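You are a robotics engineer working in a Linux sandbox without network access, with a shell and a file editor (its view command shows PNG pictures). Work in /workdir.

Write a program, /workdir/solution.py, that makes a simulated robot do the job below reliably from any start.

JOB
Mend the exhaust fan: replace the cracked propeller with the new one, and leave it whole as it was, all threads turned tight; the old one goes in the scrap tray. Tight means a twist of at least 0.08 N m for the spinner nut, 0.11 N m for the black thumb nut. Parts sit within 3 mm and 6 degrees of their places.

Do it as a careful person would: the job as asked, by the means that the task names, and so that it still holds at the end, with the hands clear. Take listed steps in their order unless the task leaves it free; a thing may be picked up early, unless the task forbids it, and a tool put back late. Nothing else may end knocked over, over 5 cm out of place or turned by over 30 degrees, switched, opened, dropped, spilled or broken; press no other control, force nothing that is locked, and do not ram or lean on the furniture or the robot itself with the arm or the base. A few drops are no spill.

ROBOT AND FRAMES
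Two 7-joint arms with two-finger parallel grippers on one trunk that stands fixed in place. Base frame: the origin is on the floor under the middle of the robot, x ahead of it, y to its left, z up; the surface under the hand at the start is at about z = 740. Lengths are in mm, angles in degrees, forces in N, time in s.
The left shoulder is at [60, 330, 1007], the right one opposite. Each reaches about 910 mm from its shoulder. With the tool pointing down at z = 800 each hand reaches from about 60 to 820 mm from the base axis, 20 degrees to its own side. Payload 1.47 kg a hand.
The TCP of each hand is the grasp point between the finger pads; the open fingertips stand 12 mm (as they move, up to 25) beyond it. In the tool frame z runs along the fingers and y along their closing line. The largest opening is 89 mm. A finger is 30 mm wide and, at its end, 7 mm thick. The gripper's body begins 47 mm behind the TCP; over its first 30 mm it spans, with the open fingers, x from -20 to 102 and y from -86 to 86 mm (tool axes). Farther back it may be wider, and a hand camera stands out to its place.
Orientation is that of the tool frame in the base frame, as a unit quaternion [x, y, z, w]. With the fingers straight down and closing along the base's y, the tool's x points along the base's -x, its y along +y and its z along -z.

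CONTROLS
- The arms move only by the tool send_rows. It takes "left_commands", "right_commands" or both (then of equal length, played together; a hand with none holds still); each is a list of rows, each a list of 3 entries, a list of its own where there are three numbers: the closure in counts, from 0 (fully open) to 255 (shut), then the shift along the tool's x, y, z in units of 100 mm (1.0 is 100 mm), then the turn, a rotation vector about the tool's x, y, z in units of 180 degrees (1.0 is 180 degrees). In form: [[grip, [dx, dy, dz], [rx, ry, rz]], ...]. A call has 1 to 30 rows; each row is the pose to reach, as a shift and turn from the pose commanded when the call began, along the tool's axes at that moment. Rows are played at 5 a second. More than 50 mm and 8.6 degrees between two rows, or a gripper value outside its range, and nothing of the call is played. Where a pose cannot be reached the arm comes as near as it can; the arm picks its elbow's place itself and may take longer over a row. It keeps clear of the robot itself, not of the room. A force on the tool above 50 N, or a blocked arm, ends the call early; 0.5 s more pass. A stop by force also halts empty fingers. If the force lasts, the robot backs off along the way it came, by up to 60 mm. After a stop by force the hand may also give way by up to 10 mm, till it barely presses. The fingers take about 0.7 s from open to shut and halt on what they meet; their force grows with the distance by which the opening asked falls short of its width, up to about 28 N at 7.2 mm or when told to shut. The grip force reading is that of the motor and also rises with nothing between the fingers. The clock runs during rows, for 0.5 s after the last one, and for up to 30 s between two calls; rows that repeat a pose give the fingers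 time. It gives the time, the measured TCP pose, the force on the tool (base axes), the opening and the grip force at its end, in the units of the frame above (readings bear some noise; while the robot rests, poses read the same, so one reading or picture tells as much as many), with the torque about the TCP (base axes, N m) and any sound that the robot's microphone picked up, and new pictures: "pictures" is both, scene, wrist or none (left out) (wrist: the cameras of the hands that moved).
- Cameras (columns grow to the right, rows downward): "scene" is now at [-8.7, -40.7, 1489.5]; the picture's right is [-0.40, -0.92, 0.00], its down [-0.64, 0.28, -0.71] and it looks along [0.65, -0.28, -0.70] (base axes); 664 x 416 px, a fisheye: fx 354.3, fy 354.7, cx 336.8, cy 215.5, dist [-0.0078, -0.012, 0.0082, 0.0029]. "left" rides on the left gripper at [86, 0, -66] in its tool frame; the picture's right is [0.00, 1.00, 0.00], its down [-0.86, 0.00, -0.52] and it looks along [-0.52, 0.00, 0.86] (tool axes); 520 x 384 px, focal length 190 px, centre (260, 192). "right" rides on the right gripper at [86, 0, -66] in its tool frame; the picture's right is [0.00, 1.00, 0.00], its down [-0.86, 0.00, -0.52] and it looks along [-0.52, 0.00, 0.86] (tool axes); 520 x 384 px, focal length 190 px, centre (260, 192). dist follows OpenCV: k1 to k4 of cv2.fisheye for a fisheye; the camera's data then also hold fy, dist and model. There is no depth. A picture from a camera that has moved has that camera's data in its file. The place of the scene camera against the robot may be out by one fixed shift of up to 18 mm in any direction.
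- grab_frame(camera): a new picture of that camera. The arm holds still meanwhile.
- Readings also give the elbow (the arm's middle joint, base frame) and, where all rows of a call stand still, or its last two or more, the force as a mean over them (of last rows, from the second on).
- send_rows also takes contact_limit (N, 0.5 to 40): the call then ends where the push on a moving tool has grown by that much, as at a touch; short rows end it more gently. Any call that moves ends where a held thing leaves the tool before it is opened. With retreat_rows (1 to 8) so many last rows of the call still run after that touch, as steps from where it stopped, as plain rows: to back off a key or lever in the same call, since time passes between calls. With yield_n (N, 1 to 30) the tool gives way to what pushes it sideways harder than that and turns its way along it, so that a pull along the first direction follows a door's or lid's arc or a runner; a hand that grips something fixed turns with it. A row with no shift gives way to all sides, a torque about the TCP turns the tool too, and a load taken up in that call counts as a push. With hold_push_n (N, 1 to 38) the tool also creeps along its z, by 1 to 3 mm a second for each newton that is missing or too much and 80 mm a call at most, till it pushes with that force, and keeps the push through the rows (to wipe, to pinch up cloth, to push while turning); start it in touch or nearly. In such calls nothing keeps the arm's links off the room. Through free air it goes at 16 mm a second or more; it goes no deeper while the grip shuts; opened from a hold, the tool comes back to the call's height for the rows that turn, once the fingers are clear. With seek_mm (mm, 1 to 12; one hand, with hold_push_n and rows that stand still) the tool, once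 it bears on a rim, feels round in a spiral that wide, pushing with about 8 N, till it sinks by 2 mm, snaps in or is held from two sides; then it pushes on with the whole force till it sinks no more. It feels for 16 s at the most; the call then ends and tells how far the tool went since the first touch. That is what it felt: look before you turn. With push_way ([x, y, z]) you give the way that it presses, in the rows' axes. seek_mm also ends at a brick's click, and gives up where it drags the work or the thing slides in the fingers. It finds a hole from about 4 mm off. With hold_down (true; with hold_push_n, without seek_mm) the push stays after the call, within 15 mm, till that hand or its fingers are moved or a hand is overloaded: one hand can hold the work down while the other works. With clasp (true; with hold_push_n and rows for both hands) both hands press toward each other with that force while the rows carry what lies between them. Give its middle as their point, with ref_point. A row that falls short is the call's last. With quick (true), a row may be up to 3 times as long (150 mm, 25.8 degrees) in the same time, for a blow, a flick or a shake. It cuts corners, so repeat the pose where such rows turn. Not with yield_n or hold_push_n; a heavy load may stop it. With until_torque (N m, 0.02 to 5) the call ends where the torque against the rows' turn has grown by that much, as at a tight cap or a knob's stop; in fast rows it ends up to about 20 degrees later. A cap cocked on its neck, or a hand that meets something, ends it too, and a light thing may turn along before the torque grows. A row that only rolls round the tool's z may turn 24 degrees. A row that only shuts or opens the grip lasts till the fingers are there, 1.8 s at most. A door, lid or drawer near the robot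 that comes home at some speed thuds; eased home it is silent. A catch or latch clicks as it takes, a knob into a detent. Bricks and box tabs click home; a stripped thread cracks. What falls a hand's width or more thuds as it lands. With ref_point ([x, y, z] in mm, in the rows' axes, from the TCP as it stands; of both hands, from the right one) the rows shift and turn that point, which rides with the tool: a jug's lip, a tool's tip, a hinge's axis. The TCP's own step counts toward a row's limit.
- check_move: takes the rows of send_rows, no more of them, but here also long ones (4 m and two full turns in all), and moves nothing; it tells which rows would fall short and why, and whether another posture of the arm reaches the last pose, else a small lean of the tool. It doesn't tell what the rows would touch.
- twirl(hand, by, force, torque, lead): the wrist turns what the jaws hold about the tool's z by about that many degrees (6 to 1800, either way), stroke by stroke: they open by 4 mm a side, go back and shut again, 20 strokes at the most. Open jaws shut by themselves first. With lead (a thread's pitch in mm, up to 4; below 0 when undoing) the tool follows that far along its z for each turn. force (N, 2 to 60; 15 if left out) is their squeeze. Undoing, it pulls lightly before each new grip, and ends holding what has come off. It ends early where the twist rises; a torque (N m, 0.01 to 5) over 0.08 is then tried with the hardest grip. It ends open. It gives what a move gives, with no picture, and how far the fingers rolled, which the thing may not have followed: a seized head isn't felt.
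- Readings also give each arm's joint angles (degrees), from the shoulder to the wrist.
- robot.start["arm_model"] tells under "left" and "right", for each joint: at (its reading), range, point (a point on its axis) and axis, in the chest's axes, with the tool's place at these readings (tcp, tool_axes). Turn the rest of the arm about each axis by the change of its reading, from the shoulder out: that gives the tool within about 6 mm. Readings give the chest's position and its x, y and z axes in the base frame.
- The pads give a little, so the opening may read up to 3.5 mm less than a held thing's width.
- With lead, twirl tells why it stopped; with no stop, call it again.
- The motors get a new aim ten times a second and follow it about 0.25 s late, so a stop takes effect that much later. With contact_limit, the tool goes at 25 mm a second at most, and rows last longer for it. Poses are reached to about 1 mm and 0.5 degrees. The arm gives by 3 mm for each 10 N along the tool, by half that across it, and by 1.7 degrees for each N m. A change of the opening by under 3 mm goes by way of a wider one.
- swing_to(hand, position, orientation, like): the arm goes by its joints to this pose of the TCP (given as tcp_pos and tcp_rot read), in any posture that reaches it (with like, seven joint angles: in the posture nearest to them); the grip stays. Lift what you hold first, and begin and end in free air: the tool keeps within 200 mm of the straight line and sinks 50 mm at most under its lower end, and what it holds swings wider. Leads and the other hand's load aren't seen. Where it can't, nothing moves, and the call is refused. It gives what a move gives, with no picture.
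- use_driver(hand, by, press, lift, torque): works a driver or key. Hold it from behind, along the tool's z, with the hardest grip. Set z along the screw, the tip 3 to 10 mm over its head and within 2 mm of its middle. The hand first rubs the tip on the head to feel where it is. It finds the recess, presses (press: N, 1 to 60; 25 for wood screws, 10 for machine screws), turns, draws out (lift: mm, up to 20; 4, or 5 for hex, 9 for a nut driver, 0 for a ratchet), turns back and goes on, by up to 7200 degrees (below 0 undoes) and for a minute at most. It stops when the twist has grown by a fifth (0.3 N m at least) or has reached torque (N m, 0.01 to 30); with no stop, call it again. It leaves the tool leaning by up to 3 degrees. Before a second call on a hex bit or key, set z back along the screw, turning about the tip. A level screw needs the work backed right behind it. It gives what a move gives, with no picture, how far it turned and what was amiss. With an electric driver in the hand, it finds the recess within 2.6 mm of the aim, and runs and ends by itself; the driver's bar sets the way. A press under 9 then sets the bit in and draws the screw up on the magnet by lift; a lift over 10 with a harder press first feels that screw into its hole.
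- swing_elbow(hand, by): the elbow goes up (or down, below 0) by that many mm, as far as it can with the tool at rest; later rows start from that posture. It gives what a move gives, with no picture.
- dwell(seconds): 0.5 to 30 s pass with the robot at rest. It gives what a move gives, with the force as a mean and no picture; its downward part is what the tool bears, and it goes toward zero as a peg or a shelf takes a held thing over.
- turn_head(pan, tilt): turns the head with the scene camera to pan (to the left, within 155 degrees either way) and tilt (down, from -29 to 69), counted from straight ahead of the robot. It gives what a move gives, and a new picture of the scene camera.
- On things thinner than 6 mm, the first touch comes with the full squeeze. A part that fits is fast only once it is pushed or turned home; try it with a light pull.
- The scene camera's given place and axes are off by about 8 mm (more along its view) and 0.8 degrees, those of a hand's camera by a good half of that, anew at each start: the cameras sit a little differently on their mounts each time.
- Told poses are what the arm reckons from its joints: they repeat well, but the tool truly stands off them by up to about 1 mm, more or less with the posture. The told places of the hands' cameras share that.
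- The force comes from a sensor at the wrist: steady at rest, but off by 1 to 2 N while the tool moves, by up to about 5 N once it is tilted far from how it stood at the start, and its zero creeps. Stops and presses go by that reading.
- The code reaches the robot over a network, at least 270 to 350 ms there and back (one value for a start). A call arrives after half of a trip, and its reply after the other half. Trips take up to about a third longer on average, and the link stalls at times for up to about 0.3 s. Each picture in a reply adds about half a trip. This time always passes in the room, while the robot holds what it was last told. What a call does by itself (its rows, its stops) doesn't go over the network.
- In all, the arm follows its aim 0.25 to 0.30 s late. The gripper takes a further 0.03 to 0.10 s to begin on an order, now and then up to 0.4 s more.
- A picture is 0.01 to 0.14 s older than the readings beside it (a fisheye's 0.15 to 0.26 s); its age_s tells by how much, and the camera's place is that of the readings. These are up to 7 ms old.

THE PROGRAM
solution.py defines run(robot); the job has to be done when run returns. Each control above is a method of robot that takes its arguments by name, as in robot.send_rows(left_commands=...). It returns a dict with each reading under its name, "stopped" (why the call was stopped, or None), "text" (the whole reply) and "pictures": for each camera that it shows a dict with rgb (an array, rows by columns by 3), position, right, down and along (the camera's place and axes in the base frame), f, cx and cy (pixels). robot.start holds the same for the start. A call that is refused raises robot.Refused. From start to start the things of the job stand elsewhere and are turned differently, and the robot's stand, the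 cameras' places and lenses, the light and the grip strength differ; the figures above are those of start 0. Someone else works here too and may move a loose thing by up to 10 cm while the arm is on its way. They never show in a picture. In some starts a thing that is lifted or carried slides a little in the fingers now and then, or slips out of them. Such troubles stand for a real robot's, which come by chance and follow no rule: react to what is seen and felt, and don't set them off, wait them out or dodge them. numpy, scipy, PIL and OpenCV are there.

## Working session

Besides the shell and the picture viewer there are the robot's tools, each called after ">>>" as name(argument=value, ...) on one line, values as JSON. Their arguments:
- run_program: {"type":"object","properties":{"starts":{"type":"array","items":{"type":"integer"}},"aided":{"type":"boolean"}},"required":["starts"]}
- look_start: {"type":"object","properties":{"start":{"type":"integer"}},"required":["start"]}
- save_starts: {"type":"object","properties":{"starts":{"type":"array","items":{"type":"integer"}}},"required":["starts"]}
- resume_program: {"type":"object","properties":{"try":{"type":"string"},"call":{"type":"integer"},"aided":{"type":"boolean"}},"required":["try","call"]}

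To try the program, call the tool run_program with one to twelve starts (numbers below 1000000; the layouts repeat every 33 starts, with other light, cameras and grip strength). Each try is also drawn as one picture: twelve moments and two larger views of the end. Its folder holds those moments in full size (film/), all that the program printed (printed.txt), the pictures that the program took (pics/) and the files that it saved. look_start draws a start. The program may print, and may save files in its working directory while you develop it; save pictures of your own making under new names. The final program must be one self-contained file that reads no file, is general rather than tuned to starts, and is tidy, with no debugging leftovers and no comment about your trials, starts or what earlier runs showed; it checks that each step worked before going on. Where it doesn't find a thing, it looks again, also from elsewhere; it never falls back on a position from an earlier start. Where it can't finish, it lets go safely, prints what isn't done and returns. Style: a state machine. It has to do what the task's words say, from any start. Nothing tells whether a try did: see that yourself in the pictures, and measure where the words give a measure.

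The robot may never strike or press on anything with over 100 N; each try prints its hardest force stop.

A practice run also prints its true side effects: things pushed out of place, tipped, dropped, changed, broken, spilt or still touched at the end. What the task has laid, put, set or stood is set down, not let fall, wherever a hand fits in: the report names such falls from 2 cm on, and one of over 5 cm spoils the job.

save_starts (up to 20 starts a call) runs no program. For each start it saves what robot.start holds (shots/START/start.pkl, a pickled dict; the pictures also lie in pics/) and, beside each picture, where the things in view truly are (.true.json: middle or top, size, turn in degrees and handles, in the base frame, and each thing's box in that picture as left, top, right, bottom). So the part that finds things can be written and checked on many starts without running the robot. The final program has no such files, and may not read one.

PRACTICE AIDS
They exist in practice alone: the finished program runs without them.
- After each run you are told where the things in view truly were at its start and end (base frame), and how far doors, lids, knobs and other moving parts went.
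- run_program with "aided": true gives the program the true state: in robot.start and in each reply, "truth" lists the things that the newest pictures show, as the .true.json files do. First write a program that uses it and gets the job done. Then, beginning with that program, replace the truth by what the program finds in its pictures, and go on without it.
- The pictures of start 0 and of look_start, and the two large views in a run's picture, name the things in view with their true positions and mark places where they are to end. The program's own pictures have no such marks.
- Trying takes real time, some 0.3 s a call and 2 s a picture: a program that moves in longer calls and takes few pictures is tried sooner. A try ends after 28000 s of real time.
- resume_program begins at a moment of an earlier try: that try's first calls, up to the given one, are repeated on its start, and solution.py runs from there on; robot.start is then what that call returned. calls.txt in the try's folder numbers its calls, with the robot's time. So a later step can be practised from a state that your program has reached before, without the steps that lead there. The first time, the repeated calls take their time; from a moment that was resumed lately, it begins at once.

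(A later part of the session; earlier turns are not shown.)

```bash
cd /workdir && cat src/p4_job.py
```

```text
# ---------------------------------------------------------------- the job

OVER_FAN, OVER_TABLE = 845.0, 785.0    # least heights of a carried part's foot
THREAD_TURN = 2300.0                   # about how far a nut turns between tight and free
WORK_AREA = np.array([550.0, 0.0, TABLE_Z])


class Place(Enum):
    FAN = "on the fan"
    TABLE = "on the table"
    TRAY = "in the tray"
    HAND = "in a hand"


class State(Enum):
    SURVEY = "find the fan, the new propeller and the scrap tray"
    NUTS_OFF = "undo the thumb nuts"
    GUARD_OFF = "lift the guard off"
    SPINNER_OFF = "undo the spinner nut"
    SCRAP = "put the cracked propeller in the scrap tray"
    PROPELLER_ON = "fit the new propeller"
    SPINNER_ON = "tighten the spinner nut"
    GUARD_ON = "put the guard back"
    NUTS_ON = "tighten the thumb nuts"
    INSPECT = "check the mended fan"
    DONE = "done"


@dataclass
class Part:
    kind: Kind
    stud: int = None
    place: Place = Place.FAN
    spot: Spot = None
    tight: bool = False


class Job:
    """What is known about the table, and one method for each state."""

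    def __init__(self, robot):
        self.robot = robot
        self.arms = self.left, self.right = Arm(robot, "left"), Arm(robot, "right")
        self.fan = self.tray = self.blades = None
        self.scene_shift = np.zeros(3)
        self.nuts = [Part(NUT, 0), Part(NUT, 1)]
        self.guard, self.spinner, self.old, self.new = Part(GUARD), Part(SPINNER), Part(OLD), Part(NEW, place=Place.TABLE)
        self.parts = [*self.nuts, self.guard, self.spinner, self.old, self.new]

    # ---- getting about

    def seat(self, part):
        """The part's foot point when it is on the fan."""
        return at(self.fan.point if part.stud is None else studs(self.fan)[part.stud], part.kind.seat)

    def nearest_arm(self, point):
        return min(self.arms, key=lambda arm: apart(arm.shoulder, point))

    def use(self, arm):
        """Clear the other arm away, and calibrate this one's camera on its first use."""
        (self.right if arm is self.left else self.left).park()
        if arm.mount_error is None:
            self.calibrate(arm)
        return arm

    def route(self, arm, goal):
        """Poses that take the hand, and what it holds, to goal without touching the fan."""
        start = arm.pose
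        span, hang = (arm.hold.part.kind.span, arm.hold.hang) if arm.hold else (35.0, 4.0)
        turn = math.hypot(goal.yaw - start.yaw, goal.lean - start.lean)
        way = apart(start.tip, goal.tip)
        if way < 5 and turn < 3:
            return [goal]
        count = max(math.ceil(way / 26), math.ceil(turn / 8))
        poses = [start.toward(goal, i / count) for i in range(count + 1)]
        floors = np.array([hang + (OVER_FAN if off_plate(self.fan, pose.tip) < span + 30 else OVER_TABLE) for pose in poses])
        index = np.arange(count + 1)
        floors = (floors - 20 * abs(index[:, None] - index)).max(axis=1)
        poses = [pose.at_height(max(pose.tip[2], floor)) for pose, floor in zip(poses, floors)]
        return poses + [goal] * bool(poses[-1].tip[2] > goal.tip[2])

    def look_from(self, arm, goal):
        return arm.look(*self.route(arm, goal))

    def look_at(self, arm, point, distance, **options):
        """A picture of the point from about this far, with the fingers kept above the fan."""
        pose = arm.viewpoint(point, distance, **options)
        while off_plate(self.fan, pose.tip) < 110 and pose.tip[2] < OVER_FAN:
            distance += 10
            pose = arm.viewpoint(point, distance, **options)
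        return self.look_from(arm, pose)

    def scene(self, pan=-8, tilt=52):
        view = View(self.robot.turn_head(pan=pan, tilt=tilt)["pictures"]["scene"])
        view.position = view.position + self.scene_shift
        return view

    # ---- finding things

    def calibrate(self, arm):
        views, seen = [], self.fan
        for turn, distance, leans in ((-100, 230, (0.0,)), (0, 215, (20.0,)), (100, 200, (0.0,))):
            yaw = arm.facing(self.fan.point) + turn * arm.side
            views.append(self.look_at(arm, self.fan.point, distance, yaw=yaw, leans=leans))
            rough = spot_fan(views[-1], self.fan.point, 140)
            if rough is None:
                raise Trouble("the fan is not where it was seen")
            seen = Spot(rough.point, seen.yaw + wrap(rough.yaw - seen.yaw, 90))
            self.fan = seen
        result = calibrate(views, seen)
        if result is None:
            raise Trouble("the views of the fan do not agree")
        arm.mount_error, self.fan = result
        return views

    def hover(self, arm, pose_over_fan):
        """Go to the pose that pose_over_fan() gives and measure the fan from there; follow it if it has moved."""
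        for _ in range(4):
            view = self.look_from(arm, pose_over_fan())
            found = find_fan(view, self.fan)
            if found is None:
                self.search_fan(arm)
                continue
            moved, self.fan = apart(found.point, self.fan.point), found
            if moved < 10:
                return view
        raise Trouble("the fan cannot be measured")

    def search_fan(self, arm):
        found = find_fan(self.look_at(arm, self.fan.point, 270), self.fan)
        if found is None:
            arm.park()
            found = spot_fan(self.scene(), self.fan.point, 300)
        if found is None:
            raise Trouble("the fan is nowhere to be seen")
        self.fan = Spot(found.point, self.fan.yaw + wrap(found.yaw - self.fan.yaw, 90))

    def sightings(self, arm, last, spot_in):
        """Rough places to look at: where a thing was, then wherever spot_in(view, guess, radius) sees it."""
        if last is not None:
            yield last
            yield spot_in(self.look_at(arm, last, 280, slant=18), last, 150)
        arm.park()
        for pan, tilt in ((-8, 52), (-30, 55), (15, 62)):
            yield spot_in(self.scene(pan, tilt), WORK_AREA, 480)
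        for ahead, sideways in ((-260, -180), (-260, 0), (-260, 180), (-60, -260), (100, -260)):
            point = at(self.fan.point + [ahead, sideways, 0], TABLE_Z)
            yield spot_in(self.look_at(arm, point, 280, slant=18), point, 170)

    def locate(self, arm, part):
        """Measure a part on the table from straight above."""
        kind = part.kind
        for guess in self.sightings(arm, part.spot and part.spot.point, lambda view, near, radius: spot_part(view, kind, near, radius)):
            for _ in range(3):
                if guess is None:
                    break
                yaw = arm.nearest_yaw(guess, part.spot.yaw - 90, 180) if kind is GUARD else None
                view = self.look_at(arm, guess, 150 + 0.7 * kind.span, yaw=yaw, slant=12)
                spot = find_part(view, kind, guess, 30) or find_part(view, kind, guess, 130)
                if spot and apart(spot.point, guess) < 25:
                    part.spot = spot
                    return
                guess = spot and spot.point
        raise Trouble(f"the {kind.name} is nowhere to be seen")

    def locate_tray(self, arm):
        def spot_in(view, near, radius):
            spot = spot_tray(view, near, radius, 0.3)
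            return spot and spot.point

        for guess in self.sightings(arm, self.tray and self.tray.point, spot_in):
            if guess is not None:
                self.tray = find_tray(self.look_at(arm, guess, 250), guess, 130)
                if self.tray:
                    return
        raise Trouble("the scrap tray is nowhere to be seen")

    def parking_place(self, arm, part):
        """A bare spot in front of the fan for the part, leaving room for the guard while that is still on."""
        view = self.scene()
        taken = [(other.spot.point, other.kind.span + 20) for other in self.parts
                 if other.place is Place.TABLE and other.spot and other is not part]
        taken += [(self.tray.point, 1.42 * TRAY_HALF)] if self.tray else []

        def choose(hand, span):
            def usable(points):
                distance = np.linalg.norm(points[..., :2] - hand.shoulder[:2], axis=-1)
                return (distance > 260) & (distance < 620) & (points[..., 0] > max(250, self.fan.point[0] - 370))
            return free_place(view, self.fan, self.fan.point + [-260, 70 * hand.side, 0], span, taken, usable)

        if self.guard.place is Place.FAN and part is not self.guard:
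            kept = choose(self.nearest_arm(self.fan.point), GUARD.span)
            taken += [(kept, GUARD.span + 20)] * (kept is not None)
        point = choose(arm, max(part.kind.span, 22))
        if point is None:
            raise Trouble(f"there is no room on the table for the {part.kind.name}")
        return point

    # ---- handling parts

    def grasp(self, arm, part, pose, foot):
        """Straddle the part that stands on foot, coming down from above in this pose, and shut the fingers."""
        kind = part.kind
        goal = at(foot, foot[2] + kind.grasp + finger_dip(pose.lean))
        above = Pose(at(foot, arm.pose.tip[2]), pose.yaw, pose.lean)
        arm.play([(grip_for(kind.width + 11), step) for _, step in arm.path([above, above])])
        if arm.feel(goal[2], creep=4) and arm.pose.tip[2] > goal[2] + 3:
            raise Trouble(f"the fingers met something over the {kind.name}")
        arm.set_grip(SHUT, loaded=True)
        if abs(arm.opening - kind.width) > 3:
            raise Trouble(f"the fingers missed the {kind.name}")

    def take(self, arm, part, foot_z, yaw=0.0):
        """Count the part in the fingers as held."""
        arm.hold = Hold(part, arm.pose.tip[2] - foot_z, yaw - arm.pose.yaw)
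        part.place = Place.HAND

    def let_go(self, arm, place):
        """Open the fingers and raise them clear of the part."""
        part, hang = arm.hold.part, arm.hold.hang
        part.place, part.spot = place, Spot(arm.pose.tip - hang * UP, arm.pose.yaw + arm.hold.twist)
        arm.hold = None
        arm.set_grip(grip_for(part.kind.width + 11))
        return arm.look(arm.pose.raised(10), arm.pose.raised(45))

    def pick(self, arm, part, lean, yaw_for):
        """Pick the part up from the table, with the yaw that yaw_for(spot) gives."""
        kind = part.kind
        self.locate(arm, part)
        for _ in range(3):
            spot = part.spot
            pose = Pose(spot.point + (kind.height + 22) * UP, yaw_for(spot), lean)
            arm.grip = grip_for(kind.width + 11)
            again = confirm_part(self.look_from(arm, pose), kind, spot.point)
            if again is not None and apart(again, spot.point) < 3:
                self.grasp(arm, part, pose, spot.point)
                self.take(arm, part, TABLE_Z, spot.yaw)
                arm.move(arm.pose.raised(6), arm.pose.raised(25))
                return
            self.locate(arm, part)
        raise Trouble(f"the {kind.name} does not stay put")

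    def set_down(self, arm, point, place):
        """Carry the held part to point, lower it till it stands and let go."""
        part = arm.hold.part
        yaw = arm.pose.yaw if part.kind is GUARD else arm.facing(point)
        arm.move(*self.route(arm, Pose(point + (arm.hold.hang + 30) * UP, yaw, arm.pose.lean)))
        level = point[2] + arm.hold.hang
        if not arm.feel(level - 6, creep=12) or arm.pose.tip[2] > level + 9:
            raise Trouble(f"the {part.kind.name} did not come to stand")
        arm.hold.hang = arm.pose.tip[2] - point[2]
        view = self.let_go(arm, place)
        standing = confirm_part(view, part.kind, part.spot.point)
        if standing is not None:
            part.spot.point = standing
        return standing is not None

    def lift_off(self, arm):
        """Draw the held part off its stud or shaft. False if it is still fast."""
        kind = arm.hold.part.kind
        return not arm.feel(kind.entry + arm.hold.hang + 8, creep=0, limit=4)

    def offer(self, arm, lean, yaw_for):
        """Bring the held part down over its stud or shaft, feeling for it if need be."""
        part, hang = arm.hold.part, arm.hold.hang
        kind = part.kind

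        def over():
            return Pose(at(self.seat(part), kind.entry + hang + 22), yaw_for(), lean)

        for _ in range(3):
            self.check_hold(arm, self.hover(arm, over))
            arm.move(over().raised(-14))
            arm.feel(kind.entry + hang - 8, creep=13)
            if arm.pose.tip[2] < kind.entry + hang - 1.8 or arm.seek(5):
                if kind.pitch or self.push_home(arm):
                    return
            arm.move(arm.pose.at_height(over().tip[2]), step=8)
        raise Trouble(f"the {kind.name} does not go on")

    @staticmethod
    def push_home(arm):
        """Lower the entered part to its seat. False if it sticks on the way."""
        level = arm.hold.part.kind.seat + arm.hold.hang
        for _ in range(3):
            arm.feel(level - 5, creep=10)
            if arm.pose.tip[2] < level + 2.5:
                return True
            arm.seek(5)
        return False

    def check_hold(self, arm, view):
        pass

    # ---- threads

    @staticmethod
    def stance(arm, seat):
        """The lean, and half the stroke, with which the arm can turn a nut on this seat."""
        for lean, swing in ((0.0, 119.0), (22.0, 54.0), (32.0, 45.0)):
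            if arm.reaches(Pose(at(seat, OVER_FAN + 5), arm.facing(seat) + swing, lean)):
                break
        return lean, swing

    def unscrew(self, arm, part, swing):
        """From above a nut, undo it stroke by stroke and lift it off."""
        kind, foot, open_grip = part.kind, self.seat(part), grip_for(part.kind.width + 11)
        first, last = arm.facing(foot) - swing, arm.facing(foot) + swing
        arm.turn_back(replace(arm.pose, yaw=first), open_grip)
        free_force = arm.lift_force
        self.grasp(arm, part, arm.pose, foot)
        part.tight, seated = False, arm.pose
        for stroke in range(1, math.ceil((THREAD_TURN + 900) / (2 * swing)) + 1):
            rise = kind.pitch * min(stroke * 2 * swing, THREAD_TURN) / 360
            goal = replace(seated.raised(rise), yaw=last)
            fast = arm.tugs(free_force, arm.turning(goal, arm.turn_rate(), SHUT))
            if abs(arm.opening - kind.width) > 3:
                raise Trouble(f"the fingers lost the {kind.name}")
            if not fast:
                self.take(arm, part, kind.seat + rise)
                if self.lift_off(arm):
                    return
                arm.hold, part.place = None, Place.FAN
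                arm.move(goal, step=5)
            arm.turn_back(replace(goal, yaw=first), open_grip)
            free_force = arm.lift_force
        raise Trouble(f"the {kind.name} does not come off")

    def start_thread(self, arm, swing, free_force):
        """Turn the offered nut back, then on with a light push, till it holds against a pull."""
        kind, sunk = arm.hold.part.kind, arm.pose
        first, last = arm.facing(sunk.tip) + swing, arm.facing(sunk.tip) - swing
        for press in (0.7, 1.5, 2.5):
            arm.play(arm.turning(replace(sunk.raised(0.3), yaw=first), arm.turn_rate(), SHUT), loaded=True)
            arm.pose = arm.pose.raised(-0.3 - press)
            goal = replace(arm.pose.raised(-kind.pitch * swing / 180), yaw=last)
            if arm.tugs(free_force, arm.turning(goal, min(arm.turn_rate(), 15.0), SHUT)):
                arm.pose = goal.raised(press)
                return
        raise Trouble(f"the {kind.name} does not take the thread")

    def run_down(self, arm, part, swing, turned_by):
        """Screw a started nut down and tighten it, till the twist comes twice running with hardly any turn."""
        kind, open_grip = part.kind, grip_for(part.kind.width + 11)
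        first = arm.facing(arm.pose.tip) + swing
        lowest = kind.seat + kind.grasp + finger_dip(arm.pose.lean)
        pose, torque, snug, firm = arm.pose, kind.torque, False, 0
        while turned_by < THREAD_TURN + 1500:
            pose = replace(pose, yaw=first)
            arm.turn_back(pose, open_grip)
            if snug:
                arm.set_grip(SHUT, loaded=True)
                by, rate, limit = 50.0, 2.0, torque
            else:
                by, rate, limit = 2 * swing, arm.turn_rate() if turned_by < THREAD_TURN - 900 else min(arm.turn_rate(), 10.0), 0.11
            goal = Pose(at(pose.tip, max(lowest, pose.tip[2] - kind.pitch * by / 360)), first - by, pose.lean)
            stopped = arm.play(arm.turning(goal, rate, SHUT), loaded=True, until_torque=limit)
            if abs(arm.opening - kind.width) > 3:
                raise Trouble(f"the fingers lost the {kind.name}")
            advance = first - arm.pose.yaw
            turned_by += advance
            pose = pose.toward(goal, np.clip(advance / by, 0, 1))
            if snug and not stopped:
                torque = max(0.85 * torque, 0.7 * kind.torque)
            firm = firm + 1 if snug and stopped else 0
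            snug = bool(stopped)
            if firm == 2:
                break
        arm.set_grip(open_grip)
        arm.move(arm.pose.raised(10), arm.pose.at_height(OVER_FAN + 8))
        if firm < 2:
            raise Trouble(f"the {kind.name} does not get tight")
        part.tight = True

    def take_off_nut(self, part):
        if part.place is Place.FAN:
            arm = self.use(self.nearest_arm(self.seat(part)))
            lean, swing = self.stance(arm, self.seat(part))
            arm.grip = grip_for(part.kind.width + 11)
            self.hover(arm, lambda: Pose(at(self.seat(part), OVER_FAN + 5), arm.facing(self.seat(part)), lean))
            point = self.parking_place(arm, part)
            self.unscrew(arm, part, swing)
            self.set_down(arm, point, Place.TABLE)

    def put_on_nut(self, part):
        if part.tight:
            return
        arm = self.use(self.nearest_arm(self.seat(part)))
        lean, swing = self.stance(arm, self.seat(part))
        self.pick(arm, part, lean, lambda spot: arm.facing(spot.point))
        free_force = arm.lift_force
        self.offer(arm, lean, lambda: arm.facing(self.seat(part)))
        self.start_thread(arm, swing, free_force)
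        arm.hold, part.place = None, Place.FAN
        self.run_down(arm, part, swing, 2 * swing)

    # ---- the states

    def survey(self):
        for arm in self.arms:
            arm.park()
        for pan, tilt in ((-8, 52), (-30, 45), (15, 45)):
            view = self.scene(pan, tilt)
            self.fan = rough = spot_fan(view, WORK_AREA, 420)
            if rough:
                break
        else:
            raise Trouble("the fan is nowhere to be seen")
        views = self.calibrate(self.left)
        self.scene_shift += self.fan.point - rough.point
        view.position = view.position + self.fan.point - rough.point
        along, across = (sum(nut_share(v, stud) for v in views for stud in studs(Spot(self.fan.point, self.fan.yaw + turn)))
                         for turn in (0, 90))
        if max(along, across) < 1.5:
            raise Trouble("no thumb nuts show on the fan")
        self.fan.yaw += 90 * (across > along)
        self.tray = spot_tray(view, WORK_AREA, 480, 0.3)
        propeller = spot_part(view, NEW, WORK_AREA, 480)
        self.new.spot = None if propeller is None else Spot(propeller)
        return State.NUTS_OFF

    def nuts_off(self):
        for nut in self.nuts:
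            self.take_off_nut(nut)
        return State.GUARD_OFF

    def guard_yaw(self, arm, spot):
        return arm.nearest_yaw(spot.point, spot.yaw - 90, 180)

    def guard_off(self):
        if self.guard.place is Place.FAN:
            arm = self.use(self.nearest_arm(self.fan.point))
            lean = arm.lean_for([at(self.fan.point, OVER_FAN + 25)], (0.0, 12.0, 20.0), 45)
            arm.grip = grip_for(GUARD.width + 11)
            self.hover(arm, lambda: Pose(at(self.fan.point, OVER_FAN + 20), self.guard_yaw(arm, self.fan), lean))
            point = self.parking_place(arm, self.guard)
            self.grasp(arm, self.guard, arm.pose, self.seat(self.guard))
            self.take(arm, self.guard, GUARD.seat, self.fan.yaw)
            if not self.lift_off(arm):
                raise Trouble("the guard is still fast")
            self.set_down(arm, point, Place.TABLE)
        return State.SPINNER_OFF

    def spinner_off(self):
        if self.blades is None:
            arm = self.use(self.nearest_arm(self.fan.point))
            view = self.hover(arm, lambda: arm.viewpoint(self.fan.point, 200, slant=8))
            self.blades = blade_yaw(view, OLD, self.seat(self.old)) - self.fan.yaw
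        self.take_off_nut(self.spinner)
        return State.SCRAP

    def scrap(self):
        if self.old.place is not Place.TRAY:
            arm = self.use(self.right)
            self.locate_tray(arm)
            lean = arm.lean_for([at(self.fan.point, OVER_FAN + 25), at(self.tray.point, OVER_FAN + 25)], (0.0, 12.0, 20.0))
            if self.old.place is Place.FAN:
                arm.grip = grip_for(OLD.width + 11)
                self.hover(arm, lambda: Pose(at(self.fan.point, OVER_FAN + 5), arm.facing(self.fan.point), lean))
                self.grasp(arm, self.old, arm.pose, self.seat(self.old))
                self.take(arm, self.old, OLD.seat)
                if not self.lift_off(arm):
                    raise Trouble("the cracked propeller is still fast")
            else:
                self.pick(arm, self.old, lean, lambda spot: arm.facing(spot.point))
            view = self.look_from(arm, Pose(at(self.tray.point, OVER_TABLE + 20 + arm.hold.hang), arm.facing(self.tray.point), lean))
            self.tray = find_tray(view, self.tray.point, 130) or self.tray
            self.set_down(arm, self.tray.point, Place.TRAY)
        return State.PROPELLER_ON

    def propeller_on(self):
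        if self.new.place is not Place.FAN:
            arm = self.use(self.right)
            lean = arm.lean_for([at(self.fan.point, OVER_FAN + 25)], (0.0, 12.0, 20.0))
            twist = self.fan.yaw + self.blades - arm.facing(self.fan.point)
            self.pick(arm, self.new, lean, lambda spot: arm.nearest_yaw(spot.point, spot.yaw - twist, 90))
            self.offer(arm, lean, lambda: arm.nearest_yaw(self.fan.point, self.fan.yaw + self.blades - arm.hold.twist, 90))
            self.let_go(arm, Place.FAN)
        return State.SPINNER_ON

    def spinner_on(self):
        self.put_on_nut(self.spinner)
        return State.GUARD_ON

    def guard_on(self):
        if self.guard.place is not Place.FAN:
            arm = self.use(self.nearest_arm(self.fan.point))
            lean = arm.lean_for([at(self.fan.point, OVER_FAN + 25)], (0.0, 12.0, 20.0), 45)
            self.pick(arm, self.guard, lean, lambda spot: self.guard_yaw(arm, spot))
            self.offer(arm, lean, lambda: arm.nearest_yaw(self.fan.point, self.fan.yaw - arm.hold.twist, 180))
            self.let_go(arm, Place.FAN)
        return State.NUTS_ON

    def nuts_on(self):
        for nut in self.nuts:
            self.put_on_nut(nut)
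        return State.INSPECT

    def inspect(self):
        arm = self.use(self.nearest_arm(self.fan.point))
        self.hover(arm, lambda: arm.viewpoint(self.fan.point, 230, self.guard_yaw(arm, self.fan)))
        arm.park()
        return State.DONE


def run(robot):
    job = Job(robot)
    actions = {State.SURVEY: job.survey, State.NUTS_OFF: job.nuts_off, State.GUARD_OFF: job.guard_off,
               State.SPINNER_OFF: job.spinner_off, State.SCRAP: job.scrap, State.PROPELLER_ON: job.propeller_on,
               State.SPINNER_ON: job.spinner_on, State.GUARD_ON: job.guard_on, State.NUTS_ON: job.nuts_on,
               State.INSPECT: job.inspect}
    state = State.SURVEY
    while state is not State.DONE:
        try:
            state = actions[state]()
        except (Trouble, robot.Refused) as trouble:
            print(f"Could not {state.value}: {trouble}")
            on_trouble(job, robot)
            return
    print("The fan is mended.")
```

```bash
cd /workdir; cat dev.py; cat t11.py; ls runs
```

```text
import json,glob,pickle,numpy as np,cv2
def load(f):
    d=json.load(open(f[:-4]+'.json')); d['rgb']=cv2.imread(f)[:,:,::-1].copy(); return d
def truth(s):
    T={}
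    for f in glob.glob(f'shots/{s%33}/pics/*.true.json'):
        for t in json.load(open(f))['things']: T.setdefault(t['name'],t)
    return T
def pics(run,cam): return sorted(glob.glob(f'runs/{run}/pics/*_{cam}.png'))
S12=[0,1,2,6,7,9,17,19,23,24,26,30]
import re
MOUNT=np.array([[0,1,0],[-.856,0,-.517],[-.517,0,.856]])
def views10(s,h):
    import core
    L=[l for l in open(f'runs/010_start{s}/printed.txt') if l.startswith('play') and f' {h} ' in l]
    out=[]
    for f,l in zip(pics(f'010_start{s}',h)[1:],L):
        d=load(f); p=np.array(eval(re.search(r' p=(\[.*?\])',l).group(1)))
        R=np.array([d['right'],d['down'],d['along']]).T@MOUNT
        out.append(core.View(d,position=p+R@[86.4,0,-66]))
    return out

def looks(run):
    """{call: (View, info, file)} for the logged hand pictures of a run"""
    import core
    V=pickle.load(open(f'runs/{run}/views.pkl','rb')); out={}
    for h in ('left','right'):
        fs=[(f,json.load(open(f[:-4]+'.json'))) for f in pics(run,h)]
        for c,v in V.items():
            if v['arm']!=h: continue
            best=min(fs,key=lambda x: np.linalg.norm(np.array(x[1]['position'])-v['told'][0])+100*np.abs(np.array([x[1][k] for k in('right','down','along')])-v['told'][1]).sum()+0.001*abs(int(x[0].split('/')[-1].split('_')[0])-c))
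            d=load(best[0]); w=core.View(d,*v['told'],v['grey']); w.position,w.axes=v['position'],v['axes']
            if 'opening' in v: w.opening=v['opening']
            out[c]=(w,v,best[0])
    return dict(sorted(out.items()))
def tr(info,name): return [np.array(t.get('centre',t.get('top')),float) for t in (info['truth'] or []) if t['name']==name]
from dev import *; import core, time
from core import *
NAME={NUT:'black thumb nut',SPINNER:'spinner nut',GUARD:'small wire guard',NEW:'new propeller',OLD:'cracked propeller'}
import sys
for run in sorted(glob.glob('runs/012_*')):
    run=run[5:]
    for c,(w,info,f) in looks(run).items():
      if c<7: continue
      for k in (NUT,SPINNER,GUARD):
        if k is SPINNER and tr(info,NAME[GUARD]) and tr(info,NAME[k]) and apart(tr(info,NAME[GUARD])[0],tr(info,NAME[k])[0])<20: continue
        T=[n-UP*k.height/2 for n in tr(info,NAME[k])]
        for n in T:
            px=w.project(n); d=np.linalg.norm(n-w.position); ang=np.degrees(np.arccos((w.position-n)[2]/d))
            if d<300 and 30<px[0]<490 and 20<px[1]<200 and not info['hold'] and ang<42:
                t=time.time(); g=spot_part(w,k,n+[20,-10,0],130,[o for o in T if o is not n]); t=time.time()-t
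                p=None if g is None else fit_part(w,k,g)
                e=None if p is None else (p-n)[:2].round(1)
                if e is None or abs(e).max()>1.6: print(run,c,k.name,'d%d a%d z%d'%(d,ang,n[2]),None if g is None else (g-n)[:2].round(1),e,'%.2fs'%t)
                else: print('.',end='')
003_start0
004_start0
005_start0
006_start0
006_start1
007_start0
007_start15
007_start2
007_start3
008_start0
009_start0
010_start0
010_start1
010_start17
010_start19
010_start2
010_start23
010_start24
010_start26
010_start30
010_start6
010_start7
010_start9
011_start0
011_start1
011_start17
011_start2
011_start23
011_start7
012_start0
012_start1
012_start17
012_start2
012_start23
012_start7
```

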